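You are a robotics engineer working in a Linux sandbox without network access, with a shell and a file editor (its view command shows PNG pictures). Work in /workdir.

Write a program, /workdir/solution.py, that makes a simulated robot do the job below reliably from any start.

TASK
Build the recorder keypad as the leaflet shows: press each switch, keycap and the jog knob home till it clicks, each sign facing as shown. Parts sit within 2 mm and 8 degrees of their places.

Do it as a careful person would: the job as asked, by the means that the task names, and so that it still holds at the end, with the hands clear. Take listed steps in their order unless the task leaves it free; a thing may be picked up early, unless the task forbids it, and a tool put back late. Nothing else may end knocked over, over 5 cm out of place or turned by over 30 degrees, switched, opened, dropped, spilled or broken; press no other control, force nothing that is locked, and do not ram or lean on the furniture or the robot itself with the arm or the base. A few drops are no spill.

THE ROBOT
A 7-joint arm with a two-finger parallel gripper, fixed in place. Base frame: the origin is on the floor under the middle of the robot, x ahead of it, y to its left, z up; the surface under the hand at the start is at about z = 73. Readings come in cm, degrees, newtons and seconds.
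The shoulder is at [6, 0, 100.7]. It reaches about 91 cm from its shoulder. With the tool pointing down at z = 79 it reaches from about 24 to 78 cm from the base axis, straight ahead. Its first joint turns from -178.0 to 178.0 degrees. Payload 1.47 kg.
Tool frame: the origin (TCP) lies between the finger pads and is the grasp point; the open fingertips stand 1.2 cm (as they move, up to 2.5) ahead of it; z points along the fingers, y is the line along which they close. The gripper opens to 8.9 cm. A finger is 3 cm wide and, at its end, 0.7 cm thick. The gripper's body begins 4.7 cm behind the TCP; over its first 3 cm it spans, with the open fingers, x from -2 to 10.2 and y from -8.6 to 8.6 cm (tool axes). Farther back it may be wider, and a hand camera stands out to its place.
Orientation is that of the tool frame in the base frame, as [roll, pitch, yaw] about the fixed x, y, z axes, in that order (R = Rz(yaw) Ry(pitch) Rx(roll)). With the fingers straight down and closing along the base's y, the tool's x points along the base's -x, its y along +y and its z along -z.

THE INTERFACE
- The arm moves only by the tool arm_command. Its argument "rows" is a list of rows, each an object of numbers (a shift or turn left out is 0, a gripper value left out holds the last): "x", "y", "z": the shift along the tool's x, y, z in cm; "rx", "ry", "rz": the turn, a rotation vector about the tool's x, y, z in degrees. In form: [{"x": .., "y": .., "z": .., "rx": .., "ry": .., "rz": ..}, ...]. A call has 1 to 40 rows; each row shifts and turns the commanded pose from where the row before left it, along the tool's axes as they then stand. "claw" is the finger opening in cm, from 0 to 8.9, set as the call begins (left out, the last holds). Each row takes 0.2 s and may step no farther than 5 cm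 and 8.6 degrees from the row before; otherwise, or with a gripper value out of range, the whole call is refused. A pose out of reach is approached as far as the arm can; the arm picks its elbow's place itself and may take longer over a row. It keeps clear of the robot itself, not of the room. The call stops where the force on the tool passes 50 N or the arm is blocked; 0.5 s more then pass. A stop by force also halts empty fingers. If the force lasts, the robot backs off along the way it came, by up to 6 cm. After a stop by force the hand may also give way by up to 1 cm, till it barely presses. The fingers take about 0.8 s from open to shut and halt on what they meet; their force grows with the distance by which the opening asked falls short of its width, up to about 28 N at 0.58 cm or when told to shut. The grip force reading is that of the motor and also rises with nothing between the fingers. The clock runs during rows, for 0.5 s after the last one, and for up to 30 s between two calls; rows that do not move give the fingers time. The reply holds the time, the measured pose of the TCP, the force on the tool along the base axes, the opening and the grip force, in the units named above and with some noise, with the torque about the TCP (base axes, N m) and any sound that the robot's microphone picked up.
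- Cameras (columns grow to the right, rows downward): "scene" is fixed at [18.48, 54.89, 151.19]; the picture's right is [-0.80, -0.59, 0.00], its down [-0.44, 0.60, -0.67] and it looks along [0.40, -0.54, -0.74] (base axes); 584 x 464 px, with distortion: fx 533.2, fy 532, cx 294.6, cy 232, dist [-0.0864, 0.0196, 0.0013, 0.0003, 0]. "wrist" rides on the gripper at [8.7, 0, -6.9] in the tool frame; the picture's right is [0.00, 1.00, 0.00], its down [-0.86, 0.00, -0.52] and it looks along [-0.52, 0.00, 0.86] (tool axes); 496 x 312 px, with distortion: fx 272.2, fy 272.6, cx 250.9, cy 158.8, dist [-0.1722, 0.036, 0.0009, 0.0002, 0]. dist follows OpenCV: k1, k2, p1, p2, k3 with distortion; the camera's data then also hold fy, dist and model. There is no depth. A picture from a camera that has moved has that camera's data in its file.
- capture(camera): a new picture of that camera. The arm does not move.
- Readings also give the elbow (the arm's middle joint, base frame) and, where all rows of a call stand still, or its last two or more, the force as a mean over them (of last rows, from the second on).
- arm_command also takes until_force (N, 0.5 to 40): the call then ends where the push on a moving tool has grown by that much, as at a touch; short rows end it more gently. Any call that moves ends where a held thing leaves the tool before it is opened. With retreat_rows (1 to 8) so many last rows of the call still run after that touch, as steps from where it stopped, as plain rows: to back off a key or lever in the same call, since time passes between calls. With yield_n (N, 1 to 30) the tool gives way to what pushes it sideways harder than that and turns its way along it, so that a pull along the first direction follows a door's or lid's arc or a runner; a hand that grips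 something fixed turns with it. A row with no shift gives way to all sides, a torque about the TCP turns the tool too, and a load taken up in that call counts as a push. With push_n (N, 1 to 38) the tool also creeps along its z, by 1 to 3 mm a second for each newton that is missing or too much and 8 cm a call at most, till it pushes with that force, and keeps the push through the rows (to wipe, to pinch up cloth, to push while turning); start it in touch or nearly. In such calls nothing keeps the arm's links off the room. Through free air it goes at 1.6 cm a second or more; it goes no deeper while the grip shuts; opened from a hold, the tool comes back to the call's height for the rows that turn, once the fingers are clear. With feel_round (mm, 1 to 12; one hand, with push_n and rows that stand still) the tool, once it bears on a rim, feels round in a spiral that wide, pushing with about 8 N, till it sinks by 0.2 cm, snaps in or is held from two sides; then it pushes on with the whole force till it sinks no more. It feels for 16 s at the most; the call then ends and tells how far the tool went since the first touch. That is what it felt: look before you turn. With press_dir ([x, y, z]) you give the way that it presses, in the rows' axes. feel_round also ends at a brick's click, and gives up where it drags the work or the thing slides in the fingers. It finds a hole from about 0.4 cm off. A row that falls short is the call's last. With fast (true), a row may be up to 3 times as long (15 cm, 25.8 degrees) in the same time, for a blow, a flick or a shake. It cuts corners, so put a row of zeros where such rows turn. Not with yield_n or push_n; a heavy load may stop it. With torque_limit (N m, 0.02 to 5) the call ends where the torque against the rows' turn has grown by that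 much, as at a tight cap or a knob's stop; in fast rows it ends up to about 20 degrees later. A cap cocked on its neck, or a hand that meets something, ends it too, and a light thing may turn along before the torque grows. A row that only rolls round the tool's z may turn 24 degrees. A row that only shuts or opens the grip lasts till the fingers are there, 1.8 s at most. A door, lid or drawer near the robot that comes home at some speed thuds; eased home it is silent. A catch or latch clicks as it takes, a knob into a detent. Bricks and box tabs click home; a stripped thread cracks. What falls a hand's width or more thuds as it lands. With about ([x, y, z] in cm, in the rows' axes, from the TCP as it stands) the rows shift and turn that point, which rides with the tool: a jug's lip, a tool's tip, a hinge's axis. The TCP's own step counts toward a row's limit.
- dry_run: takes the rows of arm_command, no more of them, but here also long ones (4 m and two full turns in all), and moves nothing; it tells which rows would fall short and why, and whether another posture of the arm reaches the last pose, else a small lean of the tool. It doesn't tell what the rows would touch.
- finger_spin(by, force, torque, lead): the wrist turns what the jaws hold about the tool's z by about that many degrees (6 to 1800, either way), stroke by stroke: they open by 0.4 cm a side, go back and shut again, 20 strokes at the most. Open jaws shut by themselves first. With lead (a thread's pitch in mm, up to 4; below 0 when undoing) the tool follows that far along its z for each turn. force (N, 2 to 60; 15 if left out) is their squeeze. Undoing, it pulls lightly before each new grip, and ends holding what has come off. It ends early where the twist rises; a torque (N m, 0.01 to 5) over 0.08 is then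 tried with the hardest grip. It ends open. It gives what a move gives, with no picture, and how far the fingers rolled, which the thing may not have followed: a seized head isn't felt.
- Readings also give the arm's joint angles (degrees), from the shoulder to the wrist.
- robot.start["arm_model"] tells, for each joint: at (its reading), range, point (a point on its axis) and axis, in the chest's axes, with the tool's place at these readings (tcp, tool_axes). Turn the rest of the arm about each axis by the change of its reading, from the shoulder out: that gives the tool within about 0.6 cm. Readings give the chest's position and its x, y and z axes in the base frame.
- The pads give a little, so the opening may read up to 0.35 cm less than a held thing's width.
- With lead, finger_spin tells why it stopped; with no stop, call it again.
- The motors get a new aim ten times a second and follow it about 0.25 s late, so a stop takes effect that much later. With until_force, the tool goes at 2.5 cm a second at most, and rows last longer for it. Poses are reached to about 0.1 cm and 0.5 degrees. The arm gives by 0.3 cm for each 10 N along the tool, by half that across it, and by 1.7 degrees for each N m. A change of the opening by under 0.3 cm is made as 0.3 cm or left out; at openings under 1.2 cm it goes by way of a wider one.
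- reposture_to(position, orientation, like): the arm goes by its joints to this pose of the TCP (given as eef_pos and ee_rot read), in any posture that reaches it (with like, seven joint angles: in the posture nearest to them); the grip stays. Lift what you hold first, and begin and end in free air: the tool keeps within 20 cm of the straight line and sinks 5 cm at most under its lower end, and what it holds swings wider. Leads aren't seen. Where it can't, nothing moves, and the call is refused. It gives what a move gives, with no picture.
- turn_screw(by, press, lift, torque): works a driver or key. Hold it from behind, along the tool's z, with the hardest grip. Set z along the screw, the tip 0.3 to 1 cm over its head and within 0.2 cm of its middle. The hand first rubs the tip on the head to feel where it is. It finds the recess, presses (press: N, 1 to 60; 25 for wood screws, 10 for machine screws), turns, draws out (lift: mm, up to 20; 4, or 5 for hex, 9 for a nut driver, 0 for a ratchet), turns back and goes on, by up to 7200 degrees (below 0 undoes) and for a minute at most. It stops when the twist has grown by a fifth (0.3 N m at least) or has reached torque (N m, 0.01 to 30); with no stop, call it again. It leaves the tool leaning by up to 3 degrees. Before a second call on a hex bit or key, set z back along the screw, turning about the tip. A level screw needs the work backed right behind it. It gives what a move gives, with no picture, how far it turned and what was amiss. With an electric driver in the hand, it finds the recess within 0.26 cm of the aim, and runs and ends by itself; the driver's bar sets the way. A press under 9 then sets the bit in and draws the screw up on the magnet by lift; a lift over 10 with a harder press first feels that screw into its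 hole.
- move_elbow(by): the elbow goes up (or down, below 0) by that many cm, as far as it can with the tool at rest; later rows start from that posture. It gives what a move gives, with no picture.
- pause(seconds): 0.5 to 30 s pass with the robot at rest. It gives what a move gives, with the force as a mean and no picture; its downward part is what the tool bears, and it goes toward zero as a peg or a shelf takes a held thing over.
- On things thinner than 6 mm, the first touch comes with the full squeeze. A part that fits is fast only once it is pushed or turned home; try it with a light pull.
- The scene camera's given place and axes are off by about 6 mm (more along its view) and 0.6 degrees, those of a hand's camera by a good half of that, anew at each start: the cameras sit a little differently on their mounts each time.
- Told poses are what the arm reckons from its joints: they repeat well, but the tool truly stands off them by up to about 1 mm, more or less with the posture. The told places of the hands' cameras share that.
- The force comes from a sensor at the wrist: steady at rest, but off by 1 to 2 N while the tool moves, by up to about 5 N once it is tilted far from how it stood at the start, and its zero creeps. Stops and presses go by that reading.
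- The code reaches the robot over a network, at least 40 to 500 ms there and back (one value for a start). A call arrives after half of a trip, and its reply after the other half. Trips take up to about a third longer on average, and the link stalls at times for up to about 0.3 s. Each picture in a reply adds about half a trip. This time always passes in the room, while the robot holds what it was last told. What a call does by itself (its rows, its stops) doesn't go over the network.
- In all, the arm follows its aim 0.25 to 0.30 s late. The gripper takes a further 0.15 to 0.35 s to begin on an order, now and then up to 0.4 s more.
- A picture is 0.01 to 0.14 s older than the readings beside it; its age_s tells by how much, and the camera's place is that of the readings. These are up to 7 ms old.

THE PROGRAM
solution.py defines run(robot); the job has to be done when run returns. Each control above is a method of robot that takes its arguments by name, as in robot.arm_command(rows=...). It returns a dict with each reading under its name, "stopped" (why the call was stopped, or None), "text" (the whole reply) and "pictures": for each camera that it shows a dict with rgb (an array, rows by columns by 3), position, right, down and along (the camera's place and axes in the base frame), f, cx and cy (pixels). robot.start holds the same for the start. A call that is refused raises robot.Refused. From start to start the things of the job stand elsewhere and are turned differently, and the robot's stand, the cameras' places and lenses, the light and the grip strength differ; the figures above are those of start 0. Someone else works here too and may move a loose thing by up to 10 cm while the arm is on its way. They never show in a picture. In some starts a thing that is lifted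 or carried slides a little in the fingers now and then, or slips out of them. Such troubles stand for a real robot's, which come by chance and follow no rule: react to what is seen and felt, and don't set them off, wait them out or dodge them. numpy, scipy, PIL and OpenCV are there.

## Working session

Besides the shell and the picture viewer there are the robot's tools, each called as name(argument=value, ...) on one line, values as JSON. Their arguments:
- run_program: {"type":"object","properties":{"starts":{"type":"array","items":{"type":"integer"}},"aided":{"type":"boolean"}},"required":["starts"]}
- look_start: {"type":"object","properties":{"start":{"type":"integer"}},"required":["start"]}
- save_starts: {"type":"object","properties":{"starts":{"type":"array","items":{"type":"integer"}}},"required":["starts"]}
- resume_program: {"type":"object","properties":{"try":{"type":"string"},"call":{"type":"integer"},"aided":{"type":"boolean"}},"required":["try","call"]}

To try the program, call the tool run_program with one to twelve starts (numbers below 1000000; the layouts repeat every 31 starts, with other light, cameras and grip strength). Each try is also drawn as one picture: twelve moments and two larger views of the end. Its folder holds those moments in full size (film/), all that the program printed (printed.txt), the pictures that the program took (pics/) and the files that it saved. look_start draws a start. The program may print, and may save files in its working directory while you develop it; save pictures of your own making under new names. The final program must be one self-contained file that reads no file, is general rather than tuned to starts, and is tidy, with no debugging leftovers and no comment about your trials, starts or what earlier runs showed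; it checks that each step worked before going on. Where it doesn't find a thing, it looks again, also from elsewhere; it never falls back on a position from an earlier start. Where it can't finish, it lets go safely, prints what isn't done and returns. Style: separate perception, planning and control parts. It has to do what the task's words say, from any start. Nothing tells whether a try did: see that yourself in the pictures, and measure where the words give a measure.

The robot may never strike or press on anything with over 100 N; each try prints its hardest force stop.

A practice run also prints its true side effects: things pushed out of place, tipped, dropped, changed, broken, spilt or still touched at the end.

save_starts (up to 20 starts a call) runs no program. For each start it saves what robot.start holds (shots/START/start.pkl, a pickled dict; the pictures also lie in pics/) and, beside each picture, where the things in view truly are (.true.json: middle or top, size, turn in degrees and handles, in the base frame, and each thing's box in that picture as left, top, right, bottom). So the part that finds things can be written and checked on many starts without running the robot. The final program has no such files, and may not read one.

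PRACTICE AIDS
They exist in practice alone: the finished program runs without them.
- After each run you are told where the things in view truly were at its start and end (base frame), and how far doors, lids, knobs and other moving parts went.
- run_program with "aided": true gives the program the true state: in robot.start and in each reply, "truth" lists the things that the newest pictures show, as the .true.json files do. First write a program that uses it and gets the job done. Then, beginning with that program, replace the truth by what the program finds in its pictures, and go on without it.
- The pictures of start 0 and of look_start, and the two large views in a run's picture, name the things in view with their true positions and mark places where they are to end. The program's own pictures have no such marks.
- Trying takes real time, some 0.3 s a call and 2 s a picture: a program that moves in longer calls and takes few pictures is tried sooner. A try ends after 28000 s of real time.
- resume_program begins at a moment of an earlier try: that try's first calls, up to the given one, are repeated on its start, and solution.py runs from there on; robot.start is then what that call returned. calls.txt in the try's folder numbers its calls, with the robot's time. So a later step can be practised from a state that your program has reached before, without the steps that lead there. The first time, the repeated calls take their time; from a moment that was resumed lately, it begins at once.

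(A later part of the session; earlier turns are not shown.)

View /workdir/tmp/m.png

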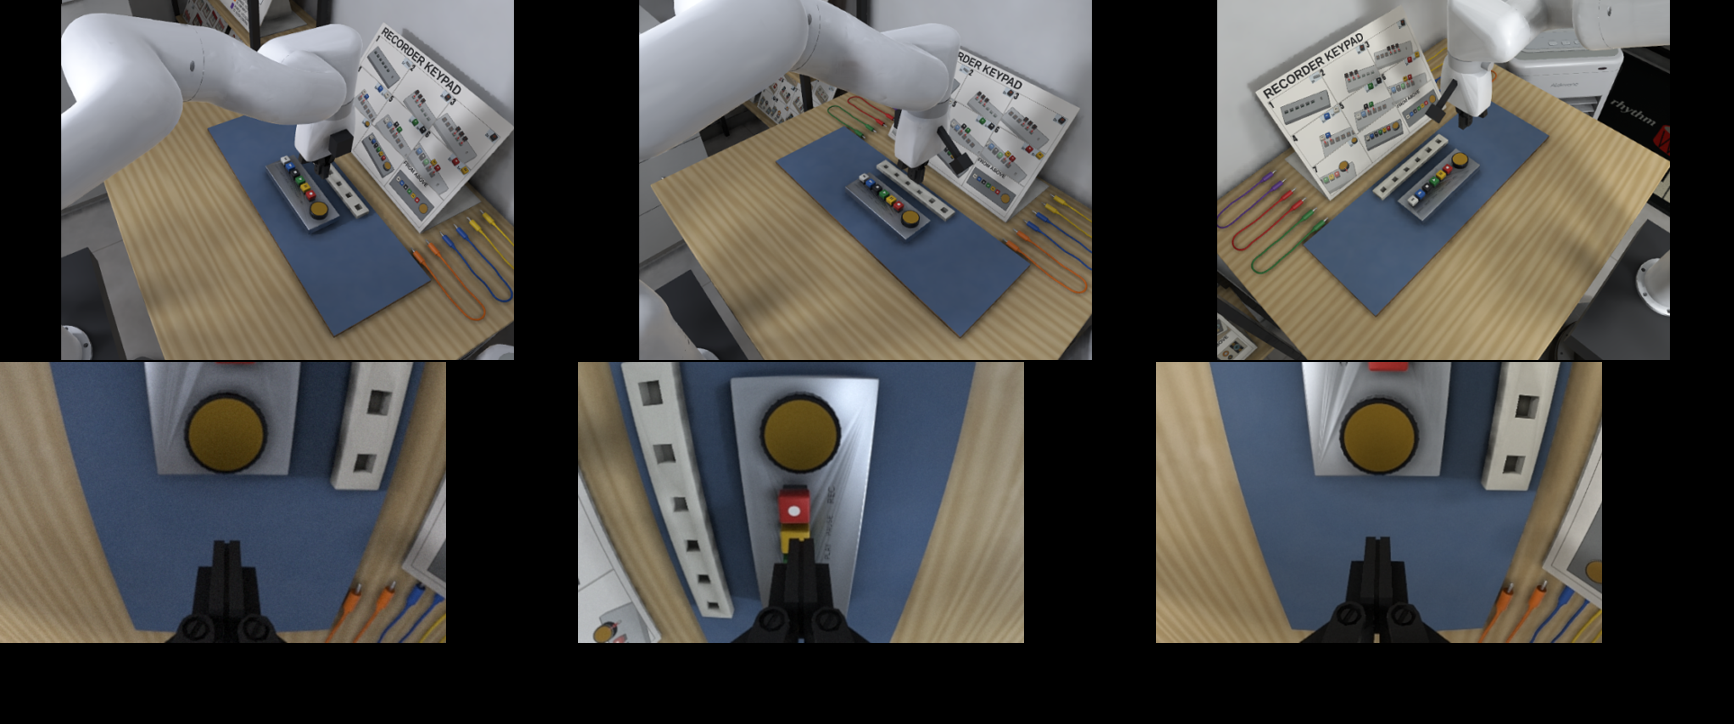

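run_program(starts=[102,106,108,118,97,95,107,120,122,93])

```text
start 102: the program ran to its end; ended at 826 s after 511 calls; force stops 0; side effects: none; picture: runs/039_start102/film.png
truly, at the start (base frame, cm): keypad case middle [59.0, 12.3, 75.4], turned -90.0 degrees; key switch middle [73.0, 30.4, 74.0], turned -6.0 degrees; key switch middle [64.4, -2.8, 74.8], turned -134.0 degrees; key switch middle [71.6, 15.0, 74.8], turned -54.0 degrees; key switch middle [74.5, 17.7, 73.8], turned -96.0 degrees; key switch middle [74.8, 2.7, 74.0], turned 121.0 degrees; key switch middle [73.4, 9.3, 74.0], turned 91.0 degrees; white keycap middle [67.9, -7.8, 74.3], turned -102.0 degrees; blue keycap middle [52.3, 31.9, 74.3], turned -12.0 degrees; black keycap middle [47.2, 35.7, 74.0], turned 49.0 degrees; green keycap middle [50.1, -8.8, 74.3], turned -95.0 degrees; yellow keycap middle [63.0, 32.6, 74.3], turned -45.0 degrees; red keycap middle [61.2, -10.6, 74.3], turned -5.0 degrees; jog knob middle [57.1, 32.2, 74.5], turned 80.0 degrees; blue work board middle [60.0, 12.3, 73.4], turned -90.0 degrees; switch holder middle [68.5, 12.3, 74.4], turned -90.0 degrees
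truly, at the end (base frame, cm): keypad case middle [59.1, 12.3, 75.4], turned -90.0 degrees; key switch middle [59.7, 8.9, 76.2], turned 90.0 degrees; white keycap middle [59.7, 20.9, 77.4], turned -90.0 degrees; blue keycap middle [59.7, 18.5, 77.4], turned -90.0 degrees; black keycap middle [59.7, 16.1, 77.4], turned 180.0 degrees; green keycap middle [59.7, 13.7, 77.4], turned -90.0 degrees; yellow keycap middle [59.7, 11.3, 77.4], turned -90.0 degrees; red keycap middle [59.7, 8.9, 77.4], turned 90.0 degrees; jog knob middle [59.3, 4.7, 76.8], turned 123.0 degrees; blue work board middle [60.0, 12.3, 73.4], turned -90.0 degrees; switch holder middle [68.5, 12.3, 74.4], turned -90.0 degrees; orange patch plug middle [73.2, -13.9, 73.6], turned 180.0 degrees; keypad leaflet middle [87.5, 12.3, 86.3], turned -90.0 degrees; orange patch plug middle [77.4, -13.9, 73.6], turned 180.0 degrees; blue patch plug middle [81.6, -13.9, 73.6], turned 180.0 degrees; blue patch plug middle [85.8, -13.9, 73.6], turned 180.0 degrees
The keypad is built: all 13 parts clicked home.

start 106: the program ran to its end; ended at 888 s after 564 calls; force stops 0; side effects: none; picture: runs/039_start106/film.png
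truly, at the start (base frame, cm): keypad case middle [59.0, 17.3, 75.4], turned -90.0 degrees; key switch middle [74.4, 35.2, 74.0], turned 169.0 degrees; key switch middle [70.5, 33.0, 74.8], turned 135.0 degrees; key switch middle [72.9, 25.1, 74.0], turned 81.0 degrees; key switch middle [66.6, -1.4, 74.8], turned 175.0 degrees; key switch middle [73.7, -4.1, 73.8], turned 156.0 degrees; key switch middle [73.2, 1.8, 74.0], turned -54.0 degrees; white keycap middle [72.9, 11.0, 74.0], turned -56.0 degrees; blue keycap middle [48.1, 9.9, 74.3], turned -105.0 degrees; black keycap middle [58.6, 38.8, 74.3], turned -27.0 degrees; green keycap middle [55.1, -5.1, 74.3], turned -132.0 degrees; yellow keycap middle [70.1, 37.1, 74.3], turned -19.0 degrees; red keycap middle [66.5, -9.5, 74.3], turned 13.0 degrees; jog knob middle [52.0, 41.1, 74.5], turned 114.0 degrees; blue work board middle [60.0, 17.3, 73.4], turned -90.0 degrees; switch holder middle [68.5, 17.3, 74.4], turned -90.0 degrees
truly, at the end (base frame, cm): keypad case middle [59.0, 17.3, 75.4], turned -90.0 degrees; key switch middle [59.6, 25.9, 76.2], turned 180.0 degrees; white keycap middle [59.6, 25.9, 77.4], turned -90.0 degrees; blue keycap middle [59.6, 23.5, 77.4], turned -90.0 degrees; black keycap middle [59.6, 21.1, 77.4], turned 0.0 degrees; green keycap middle [59.6, 18.7, 77.4], turned -90.0 degrees; yellow keycap middle [59.6, 16.3, 77.4], turned -90.0 degrees; red keycap middle [59.6, 13.9, 77.4], turned 90.0 degrees; jog knob middle [59.2, 9.7, 76.8], turned 103.0 degrees; blue work board middle [60.0, 17.3, 73.4], turned -90.0 degrees; switch holder middle [68.5, 17.3, 74.4], turned -90.0 degrees; orange patch plug middle [73.2, -8.9, 73.6], turned 180.0 degrees; keypad leaflet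 middle [87.5, 17.3, 86.3], turned -90.0 degrees; orange patch plug middle [77.4, -8.9, 73.6], turned 180.0 degrees; blue patch plug middle [81.6, -8.9, 73.6], turned 180.0 degrees; blue patch plug middle [85.8, -8.9, 73.6], turned 180.0 degrees
The keypad is built: all 13 parts clicked home.

start 108: the program ran to its end; ended at 1007 s after 589 calls; force stops 0; side effects: none; picture: runs/039_start108/film.png
truly, at the start (base frame, cm): keypad case middle [64.0, 12.3, 75.4], turned -90.0 degrees; key switch middle [71.1, -6.7, 74.8], turned 40.0 degrees; key switch middle [70.4, 16.7, 74.8], turned 30.0 degrees; key switch middle [68.4, -3.0, 74.8], turned -163.0 degrees; key switch middle [73.6, 29.1, 74.8], turned -125.0 degrees; key switch middle [78.9, 10.6, 74.0], turned 21.0 degrees; key switch middle [70.6, 11.6, 74.8], turned 173.0 degrees; white keycap middle [77.6, -2.5, 74.1], turned 108.0 degrees; blue keycap middle [63.5, 33.9, 74.3], turned -24.0 degrees; black keycap middle [59.9, 35.2, 74.3], turned 101.0 degrees; green keycap middle [49.7, -10.6, 73.5], turned 115.0 degrees; yellow keycap middle [79.6, 27.3, 73.5], turned 148.0 degrees; red keycap middle [72.7, -10.9, 74.3], turned -74.0 degrees; jog knob middle [49.3, 29.9, 73.7], turned 179.0 degrees
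truly, at the end (base frame, cm): keypad case middle [64.0, 12.3, 75.4], turned -90.0 degrees; key switch middle [64.7, 8.9, 76.2], turned 180.0 degrees; white keycap middle [64.6, 20.9, 77.4], turned -90.0 degrees; blue keycap middle [64.6, 18.5, 77.4], turned -90.0 degrees; black keycap middle [64.6, 16.1, 77.4], turned 90.0 degrees; green keycap middle [64.6, 13.7, 77.4], turned -90.0 degrees; yellow keycap middle [64.7, 11.3, 77.4], turned -90.0 degrees; red keycap middle [64.7, 8.9, 77.4], turned 0.0 degrees; jog knob middle [64.3, 4.7, 76.8], turned 103.0 degrees; blue work board middle [65.1, 12.3, 73.4], turned -90.0 degrees; switch holder middle [73.5, 12.3, 74.4], turned -90.0 degrees; orange patch plug middle [78.2, -13.9, 73.6], turned 180.0 degrees; keypad leaflet middle [92.5, 12.3, 86.3], turned -90.0 degrees; orange patch plug middle [82.4, -13.9, 73.6], turned 180.0 degrees; blue patch plug middle [86.6, -13.9, 73.6], turned 180.0 degrees; blue patch plug middle [90.8, -13.9, 73.6], turned 180.0 degrees
jog knob: it slipped out of the fingers; looking again
The keypad is built: all 13 parts clicked home.

start 118: the program ran to its end; ended at 722 s after 482 calls; force stops 0; side effects: none; picture: runs/039_start118/film.png
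truly, at the start (base frame, cm): keypad case middle [59.0, 12.3, 75.4], turned -90.0 degrees; key switch middle [66.9, 29.1, 74.8], turned -147.0 degrees; key switch middle [74.5, 19.2, 74.0], turned 87.0 degrees; key switch middle [61.8, -5.1, 74.8], turned -95.0 degrees; key switch middle [73.7, 5.1, 74.0], turned 149.0 degrees; key switch middle [71.4, 17.5, 74.8], turned 143.0 degrees; key switch middle [69.5, -1.8, 74.8], turned 41.0 degrees; white keycap middle [61.3, -1.1, 74.3], turned -153.0 degrees; blue keycap middle [45.1, 30.1, 73.5], turned -2.0 degrees; black keycap middle [49.0, 36.3, 74.3], turned -73.0 degrees; green keycap middle [53.9, -24.1, 73.5], turned 169.0 degrees; yellow keycap middle [71.0, 31.2, 74.3], turned -158.0 degrees; red keycap middle [47.5, -4.9, 74.1], turned 153.0 degrees; jog knob middle [63.4, 38.7, 74.5], turned -76.0 degrees; blue work board middle [60.0, 12.3, 73.4], turned -90.0 degrees
truly, at the end (base frame, cm): keypad case middle [59.1, 12.3, 75.4], turned -90.0 degrees; white keycap middle [59.7, 20.9, 77.4], turned -90.0 degrees; blue keycap middle [59.7, 18.5, 77.4], turned -90.0 degrees; black keycap middle [59.7, 16.1, 77.4], turned -91.0 degrees; green keycap middle [59.7, 13.7, 77.4], turned -90.0 degrees; yellow keycap middle [59.7, 11.3, 77.4], turned 90.0 degrees; red keycap middle [59.6, 8.9, 77.4], turned 180.0 degrees; jog knob middle [59.2, 4.7, 76.8], turned -20.0 degrees; blue work board middle [60.0, 12.3, 73.4], turned -90.0 degrees; switch holder middle [68.5, 12.3, 74.4], turned -90.0 degrees; orange patch plug middle [73.2, -13.9, 73.6], turned 180.0 degrees; keypad leaflet middle [87.5, 12.3, 86.3], turned -90.0 degrees; orange patch plug middle [77.4, -13.9, 73.6], turned 180.0 degrees;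 blue patch plug middle [81.6, -13.9, 73.6], turned 180.0 degrees; blue patch plug middle [85.8, -13.9, 73.6], turned 180.0 degrees; orange patch lead middle [75.3, -23.9, 73.3]
truly, parts that move: cooler swing button slides from 0 (shut) to 1 (open) mm: -0 at the start, -0 to -0 on the way, -0 at the end
The keypad is built: all 13 parts clicked home.

start 97: the program ran to its end; ended at 856 s after 548 calls; force stops 0; side effects: none; picture: runs/039_start97/film.png
truly, at the start (base frame, cm): keypad case middle [59.0, 2.3, 75.4], turned -90.0 degrees; key switch middle [71.7, -3.0, 74.8], turned -71.0 degrees; key switch middle [74.4, -5.1, 73.8], turned -167.0 degrees; key switch middle [66.4, -10.6, 74.8], turned 6.0 degrees; key switch middle [71.7, 15.5, 74.8], turned -162.0 degrees; key switch middle [73.6, 3.9, 73.8], turned 16.0 degrees; key switch middle [74.4, -18.3, 73.8], turned -80.0 degrees; white keycap middle [69.0, -16.1, 74.3], turned -174.0 degrees; blue keycap middle [45.3, 15.7, 73.5], turned 118.0 degrees; black keycap middle [64.0, 24.7, 74.3], turned -72.0 degrees; green keycap middle [54.0, -36.6, 73.5], turned -77.0 degrees; yellow keycap middle [59.5, 20.7, 74.3], turned 83.0 degrees; red keycap middle [60.5, -28.4, 74.3], turned -98.0 degrees; jog knob middle [52.6, 27.1, 74.5], turned -8.0 degrees; blue work board middle [60.0, 2.3, 73.4], turned -90.0 degrees; switch holder middle [68.5, 2.3, 74.4], turned -90.0 degrees
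truly, at the end (base frame, cm): keypad case middle [59.1, 2.3, 75.4], turned -90.0 degrees; key switch middle [59.6, -1.1, 76.2], turned -90.0 degrees; white keycap middle [59.7, 10.9, 77.4], turned -90.0 degrees; blue keycap middle [59.7, 8.5, 77.4], turned -90.0 degrees; black keycap middle [59.7, 6.1, 77.4], turned -90.0 degrees; green keycap middle [59.7, 3.7, 77.4], turned -90.0 degrees; yellow keycap middle [59.6, 1.3, 77.4], turned 90.0 degrees; red keycap middle [59.6, -1.1, 77.4], turned -90.0 degrees; jog knob middle [59.2, -5.3, 76.8], turned -120.0 degrees; blue work board middle [60.0, 2.3, 73.4], turned -90.0 degrees; switch holder middle [68.5, 2.3, 74.4], turned -90.0 degrees; orange patch plug middle [73.2, -23.9, 73.6], turned 180.0 degrees; keypad leaflet middle [87.0, 2.8, 86.3], turned -90.0 degrees; orange patch plug middle [77.4, -23.9, 73.6], turned 180.0 degrees; blue patch plug middle [81.6, -23.9, 73.6], turned 180.0 degrees; blue patch plug middle [85.8, -23.9, 73.6], turned 180.0 degrees
The keypad is built: all 13 parts clicked home.

start 95: the program ran to its end; ended at 916 s after 589 calls; force stops 0; side effects: none; picture: runs/039_start95/film.png
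truly, at the start (base frame, cm): keypad case middle [59.0, 2.3, 75.4], turned -90.0 degrees; key switch middle [65.9, 19.4, 74.8], turned 21.0 degrees; key switch middle [73.0, -1.7, 74.0], turned 170.0 degrees; key switch middle [70.7, -10.9, 74.8], turned 174.0 degrees; key switch middle [65.6, 0.7, 74.8], turned 149.0 degrees; key switch middle [67.3, 24.1, 74.8], turned 92.0 degrees; key switch middle [74.6, 16.6, 74.0], turned 52.0 degrees; white keycap middle [62.9, -11.6, 74.3], turned -99.0 degrees; blue keycap middle [45.0, 14.9, 73.5], turned 16.0 degrees; black keycap middle [62.0, 25.8, 74.3], turned -82.0 degrees; green keycap middle [45.4, -26.9, 73.5], turned -44.0 degrees; yellow keycap middle [69.7, 19.8, 74.3], turned -68.0 degrees; red keycap middle [48.9, -15.0, 74.3], turned 5.0 degrees; jog knob middle [44.5, 27.8, 73.7], turned -177.0 degrees; blue work board middle [60.0, 2.3, 73.4], turned -90.0 degrees; switch holder middle [68.5, 2.3, 74.4], turned -90.0 degrees
truly, at the end (base frame, cm): keypad case middle [59.1, 2.3, 75.4], turned -90.0 degrees; key switch middle [59.7, 10.9, 76.2], turned 180.0 degrees; key switch middle [59.7, -1.1, 76.2], turned -180.0 degrees; key switch middle [59.7, 8.5, 76.2], turned 90.0 degrees; white keycap middle [59.7, 10.9, 77.4], turned -90.0 degrees; blue keycap middle [59.7, 8.5, 77.4], turned -90.0 degrees; black keycap middle [59.7, 6.1, 77.4], turned -90.0 degrees; green keycap middle [59.7, 3.7, 77.4], turned -90.0 degrees; yellow keycap middle [59.7, 1.3, 77.4], turned -90.0 degrees; red keycap middle [59.7, -1.1, 77.4], turned 0.0 degrees; jog knob middle [59.3, -5.3, 76.8], turned 58.0 degrees; blue work board middle [60.1, 2.3, 73.4], turned -90.0 degrees; switch holder middle [68.5, 2.3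, 74.4], turned -90.0 degrees; orange patch plug middle [73.2, -23.9, 73.6], turned 180.0 degrees; keypad leaflet middle [87.5, 2.3, 86.3], turned -90.0 degrees; orange patch plug middle [77.4, -23.9, 73.6], turned 180.0 degrees
switch 2: it has slid in the fingers; looking again
switch 5: the fingers did not get a proper hold; looking again
The keypad is built: all 13 parts clicked home.

start 107: the program ran to its end; ended at 850 s after 564 calls; force stops 0; side effects: none; picture: runs/039_start107/film.png
truly, at the start (base frame, cm): keypad case middle [59.0, 2.3, 75.4], turned -90.0 degrees; key switch middle [68.9, 15.6, 74.8], turned -23.0 degrees; key switch middle [73.1, 18.2, 74.0], turned -116.0 degrees; key switch middle [74.0, 0.1, 74.0], turned -109.0 degrees; key switch middle [71.3, 23.0, 74.8], turned 105.0 degrees; key switch middle [70.0, -12.0, 74.8], turned -161.0 degrees; key switch middle [65.3, 6.6, 74.8], turned 132.0 degrees; white keycap middle [67.9, -16.2, 74.3], turned -129.0 degrees; blue keycap middle [50.8, 25.5, 74.3], turned 140.0 degrees; black keycap middle [59.4, 23.6, 74.3], turned -99.0 degrees; green keycap middle [51.5, -23.9, 74.3], turned 42.0 degrees; yellow keycap middle [75.0, 7.2, 73.5], turned -21.0 degrees; red keycap middle [62.0, -25.7, 74.3], turned -36.0 degrees; jog knob middle [56.5, 28.8, 74.5], turned -162.0 degrees; blue work board middle [60.0, 2.3, 73.4], turned -90.0 degrees
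truly, at the end (base frame, cm): keypad case middle [59.1, 2.3, 75.4], turned -90.0 degrees; key switch middle [59.7, 10.9, 76.2], turned -90.0 degrees; key switch middle [59.7, -1.1, 76.2], turned 90.0 degrees; white keycap middle [59.7, 10.9, 77.4], turned -90.0 degrees; blue keycap middle [59.7, 8.5, 77.4], turned -90.0 degrees; black keycap middle [59.7, 6.1, 77.4], turned -90.0 degrees; green keycap middle [59.7, 3.7, 77.4], turned -90.0 degrees; yellow keycap middle [59.7, 1.3, 77.4], turned -90.0 degrees; red keycap middle [59.7, -1.1, 77.4], turned -90.0 degrees; jog knob middle [59.3, -5.3, 76.8], turned 104.0 degrees; blue work board middle [60.0, 2.3, 73.4], turned -90.0 degrees; switch holder middle [68.6, 2.3, 74.4], turned -90.0 degrees; orange patch plug middle [73.2, -23.9, 73.6], turned 180.0 degrees; keypad leaflet middle [87.5, 2.3, 86.3], turned -90.0 degrees; orange patch plug middle [77.4, -23.9, 73.6], turned 180.0 degrees; blue patch plug middle [81.6, -23.9, 73.6], turned 180.0 degrees
switch 4: it is not where it was seen; looking again
switch 6: the fingers did not get a proper hold; looking again
The keypad is built: all 13 parts clicked home.

start 120: the program ran to its end; ended at 976 s after 581 calls; force stops 0; side effects: none; picture: runs/039_start120/film.png
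truly, at the start (base frame, cm): keypad case middle [59.0, 7.3, 75.4], turned -90.0 degrees; key switch middle [74.3, 22.2, 74.0], turned 60.0 degrees; key switch middle [71.7, -0.2, 74.8], turned 117.0 degrees; key switch middle [64.6, 20.9, 74.8], turned 177.0 degrees; key switch middle [66.0, 28.4, 74.8], turned 7.0 degrees; key switch middle [68.1, -14.3, 74.8], turned -23.0 degrees; key switch middle [71.4, 9.0, 74.8], turned 161.0 degrees; white keycap middle [71.8, -12.7, 74.3], turned -52.0 degrees; blue keycap middle [44.8, 32.8, 73.5], turned -60.0 degrees; black keycap middle [62.0, 30.8, 74.3], turned -82.0 degrees; green keycap middle [49.2, -13.6, 74.3], turned 34.0 degrees; yellow keycap middle [66.1, -7.0, 74.3], turned 13.0 degrees; red keycap middle [59.5, -17.4, 74.3], turned 76.0 degrees; jog knob middle [55.7, 29.6, 74.5], turned -176.0 degrees; blue work board middle [60.0, 7.3, 73.4], turned -90.0 degrees; switch holder middle [68.5, 7.3, 74.4], turned -90.0 degrees
truly, at the end (base frame, cm): keypad case middle [59.1, 7.3, 75.4], turned -90.0 degrees; key switch middle [59.7, 3.9, 76.2], turned 0.0 degrees; white keycap middle [59.7, 15.9, 77.4], turned -90.0 degrees; blue keycap middle [59.7, 13.5, 77.4], turned -90.0 degrees; black keycap middle [59.7, 11.1, 77.4], turned -90.0 degrees; green keycap middle [59.7, 8.7, 77.4], turned -91.0 degrees; yellow keycap middle [59.7, 6.3, 77.4], turned 89.0 degrees; red keycap middle [59.7, 3.9, 77.4], turned 180.0 degrees; jog knob middle [59.3, -0.3, 76.8], turned 93.0 degrees; blue work board middle [60.0, 7.3, 73.4], turned -90.0 degrees; switch holder middle [68.5, 7.3, 74.4], turned -90.0 degrees; orange patch plug middle [73.2, -18.9, 73.6], turned 180.0 degrees; keypad leaflet middle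 [88.0, 7.8, 86.3], turned -89.0 degrees; orange patch plug middle [77.4, -18.9, 73.6], turned 180.0 degrees; blue patch plug middle [81.6, -18.9, 73.6], turned 180.0 degrees; blue patch plug middle [85.8, -18.9, 73.6], turned 180.0 degrees
switch 1: it slipped out of the fingers; looking again
green keycap: it slipped out of the fingers; looking again
The keypad is built: all 13 parts clicked home.

start 122: the program ran to its end; ended at 827 s after 531 calls; force stops 0; side effects: none; picture: runs/039_start122/film.png
truly, at the start (base frame, cm): keypad case middle [59.0, 12.3, 75.4], turned -90.0 degrees; key switch middle [74.6, 22.0, 74.0], turned -39.0 degrees; key switch middle [72.8, -6.1, 74.0], turned -85.0 degrees; key switch middle [65.4, 9.2, 74.8], turned -153.0 degrees; key switch middle [73.0, 10.3, 74.0], turned 123.0 degrees; key switch middle [75.5, 6.3, 74.0], turned 34.0 degrees; key switch middle [65.4, 24.3, 74.8], turned -15.0 degrees; white keycap middle [67.2, -4.7, 74.3], turned -138.0 degrees; blue keycap middle [51.3, 6.1, 74.3], turned -5.0 degrees; black keycap middle [63.5, 34.6, 74.3], turned 55.0 degrees; green keycap middle [53.6, -9.3, 74.3], turned 69.0 degrees; yellow keycap middle [74.5, 27.9, 73.5], turned -76.0 degrees; red keycap middle [66.4, -13.8, 74.3], turned -120.0 degrees; jog knob middle [57.1, 36.2, 74.5], turned 99.0 degrees; blue work board middle [60.0, 12.3, 73.4], turned -90.0 degrees; switch holder middle [68.5, 12.3, 74.4], turned -90.0 degrees
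truly, at the end (base frame, cm): keypad case middle [59.0, 12.3, 75.4], turned -90.0 degrees; key switch middle [59.6, 20.9, 76.2], turned -90.0 degrees; white keycap middle [59.6, 20.9, 77.4], turned -90.0 degrees; blue keycap middle [59.6, 18.5, 77.4], turned -90.0 degrees; black keycap middle [59.6, 16.1, 77.4], turned 90.0 degrees; green keycap middle [59.6, 13.7, 77.4], turned -90.0 degrees; yellow keycap middle [59.6, 11.3, 77.4], turned -92.0 degrees; red keycap middle [59.6, 8.9, 77.4], turned -91.0 degrees; jog knob middle [59.2, 4.7, 76.8], turned 78.0 degrees; blue work board middle [60.0, 12.3, 73.4], turned -90.0 degrees; switch holder middle [68.5, 12.3, 74.4], turned -90.0 degrees; orange patch plug middle [73.2, -13.9, 73.6], turned 180.0 degrees; keypad leaflet middle [87.5, 12.3, 86.3], turned -90.0 degrees; orange patch plug middle [77.4, -13.9, 73.6], turned 180.0 degrees; blue patch plug middle [81.6, -13.9, 73.6], turned 180.0 degrees; blue patch plug middle [85.8, -13.9, 73.6], turned 180.0 degrees
green keycap: it slipped out of the fingers; looking again
The keypad is built: all 13 parts clicked home.

start 93: the program ran to its end; ended at 763 s after 513 calls; force stops 0; side effects: none; picture: runs/039_start93/film.png
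truly, at the start (base frame, cm): keypad case middle [59.0, 7.3, 75.4], turned -90.0 degrees; key switch middle [73.4, 27.3, 74.0], turned -91.0 degrees; key switch middle [64.6, -1.7, 74.6], turned -170.0 degrees; key switch middle [67.6, -7.1, 74.8], turned -164.0 degrees; key switch middle [71.9, 20.9, 74.8], turned 24.0 degrees; key switch middle [71.1, -9.5, 74.8], turned 121.0 degrees; key switch middle [60.9, -5.8, 74.8], turned -1.0 degrees; white keycap middle [62.9, -10.1, 74.3], turned -83.0 degrees; blue keycap middle [45.1, 2.6, 73.5], turned 137.0 degrees; black keycap middle [44.0, 21.2, 73.5], turned 167.0 degrees; green keycap middle [51.2, -31.0, 73.5], turned 56.0 degrees; yellow keycap middle [64.4, 26.1, 74.3], turned -145.0 degrees; red keycap middle [57.2, -12.4, 74.3], turned -17.0 degrees; jog knob middle [48.6, 30.8, 74.5], turned -19.0 degrees; orange patch plug middle [73.2, -18.9, 73.6], turned 180.0 degrees; orange patch lead middle [75.3, -28.9, 73.3]
truly, at the end (base frame, cm): keypad case middle [59.1, 7.3, 75.4], turned -90.0 degrees; key switch middle [59.7, 15.9, 76.2], turned -90.0 degrees; key switch middle [59.7, 8.7, 76.2], turned -90.0 degrees; key switch middle [59.7, 6.3, 76.2], turned -90.0 degrees; key switch middle [59.7, 11.1, 76.2], turned 0.0 degrees; key switch middle [59.7, 13.5, 76.2], turned -180.0 degrees; key switch middle [59.7, 3.9, 76.2], turned 0.0 degrees; white keycap middle [59.7, 15.9, 77.4], turned -90.0 degrees; blue keycap middle [59.7, 13.5, 77.4], turned -90.0 degrees; black keycap middle [59.7, 11.1, 77.4], turned -180.0 degrees; green keycap middle [59.7, 8.7, 77.4], turned -90.0 degrees; yellow keycap middle [59.7, 6.3, 77.4], turned -90.0 degrees; red keycap middle [59.7, 3.9, 77.4], turned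 0.0 degrees; jog knob middle [59.3, -0.3, 76.8], turned -121.0 degrees; blue work board middle [60.0, 7.3, 73.4], turned -90.0 degrees; switch holder middle [68.5, 7.3, 74.4], turned -90.0 degrees
The keypad is built: all 13 parts clicked home.
```

```bash
cd /workdir; cmp solution.py dev/final_v2.py && cmp solution.py runs/039_start93/solution.py && echo same; grep -n -i -E "\b(trial|try|tries|start [0-9]|earlier run|todo|debug|truth)\b" solution.py; grep -n "print(" solution.py; python - <<'E'
import ast, re, cv2, numpy as np
s=open('solution.py').read(); t=ast.parse(s)
names=[n.name for n in ast.walk(t) if isinstance(n,(ast.FunctionDef,ast.ClassDef))]+[x.id for n in t.body if isinstance(n,ast.Assign) for x in ast.walk(n.targets[0]) if isinstance(x,ast.Name)]
print('unused:',[n for n in set(names) if len(re.findall(r'\b'+n+r'\b',s))<2 and not n.startswith('__')])
ims=[cv2.resize(cv2.imread(sorted(__import__('glob').glob(f'runs/039_start{k}/film/*'))[-1]),(400,320),interpolation=cv2.INTER_AREA) for k in (102,106,108,118,97,95,107,120,122,93)]
cv2.imwrite('tmp/m.png',np.vstack([np.hstack(ims[:5]),np.hstack(ims[5:])]))
E
```

```text
same
1253:        tries = (view_along(place + pull * inward, pointing_down(heading, 31), (-0.6, 0, 1), kinematics, blocks, height)
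1255:        views += itertools.islice((view for view in tries if view is not None), 1)
1556:        try:
1874:            try:
1881:                print(f"{step_name(step)}: {setback}; looking again")
1903:    print("Not done: " + ", ".join(left) if left else "The keypad is built: all 13 parts clicked home.")
unused: ['run']
```

View /workdir/tmp/m.png

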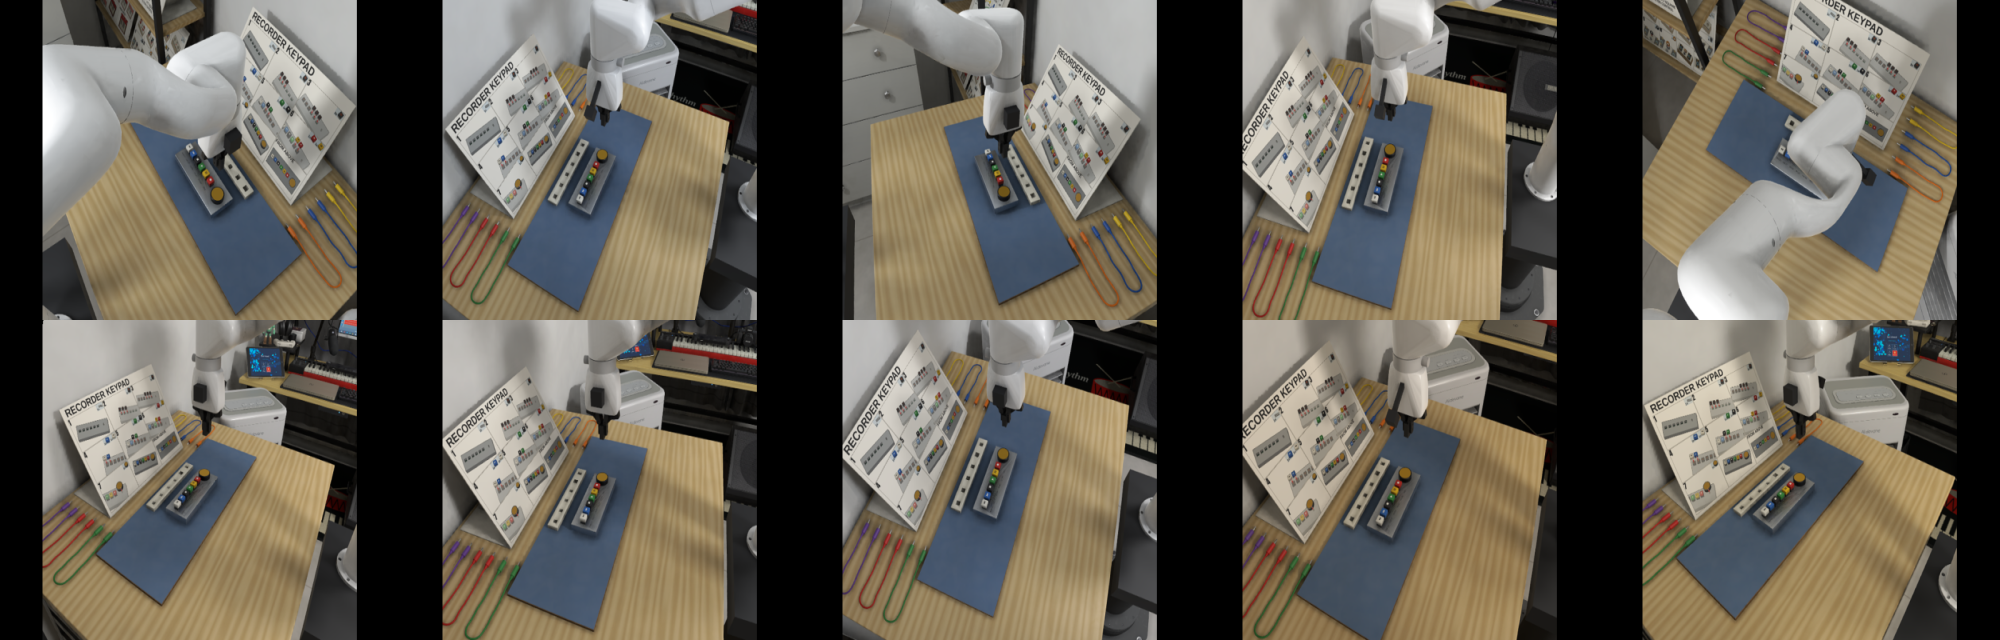

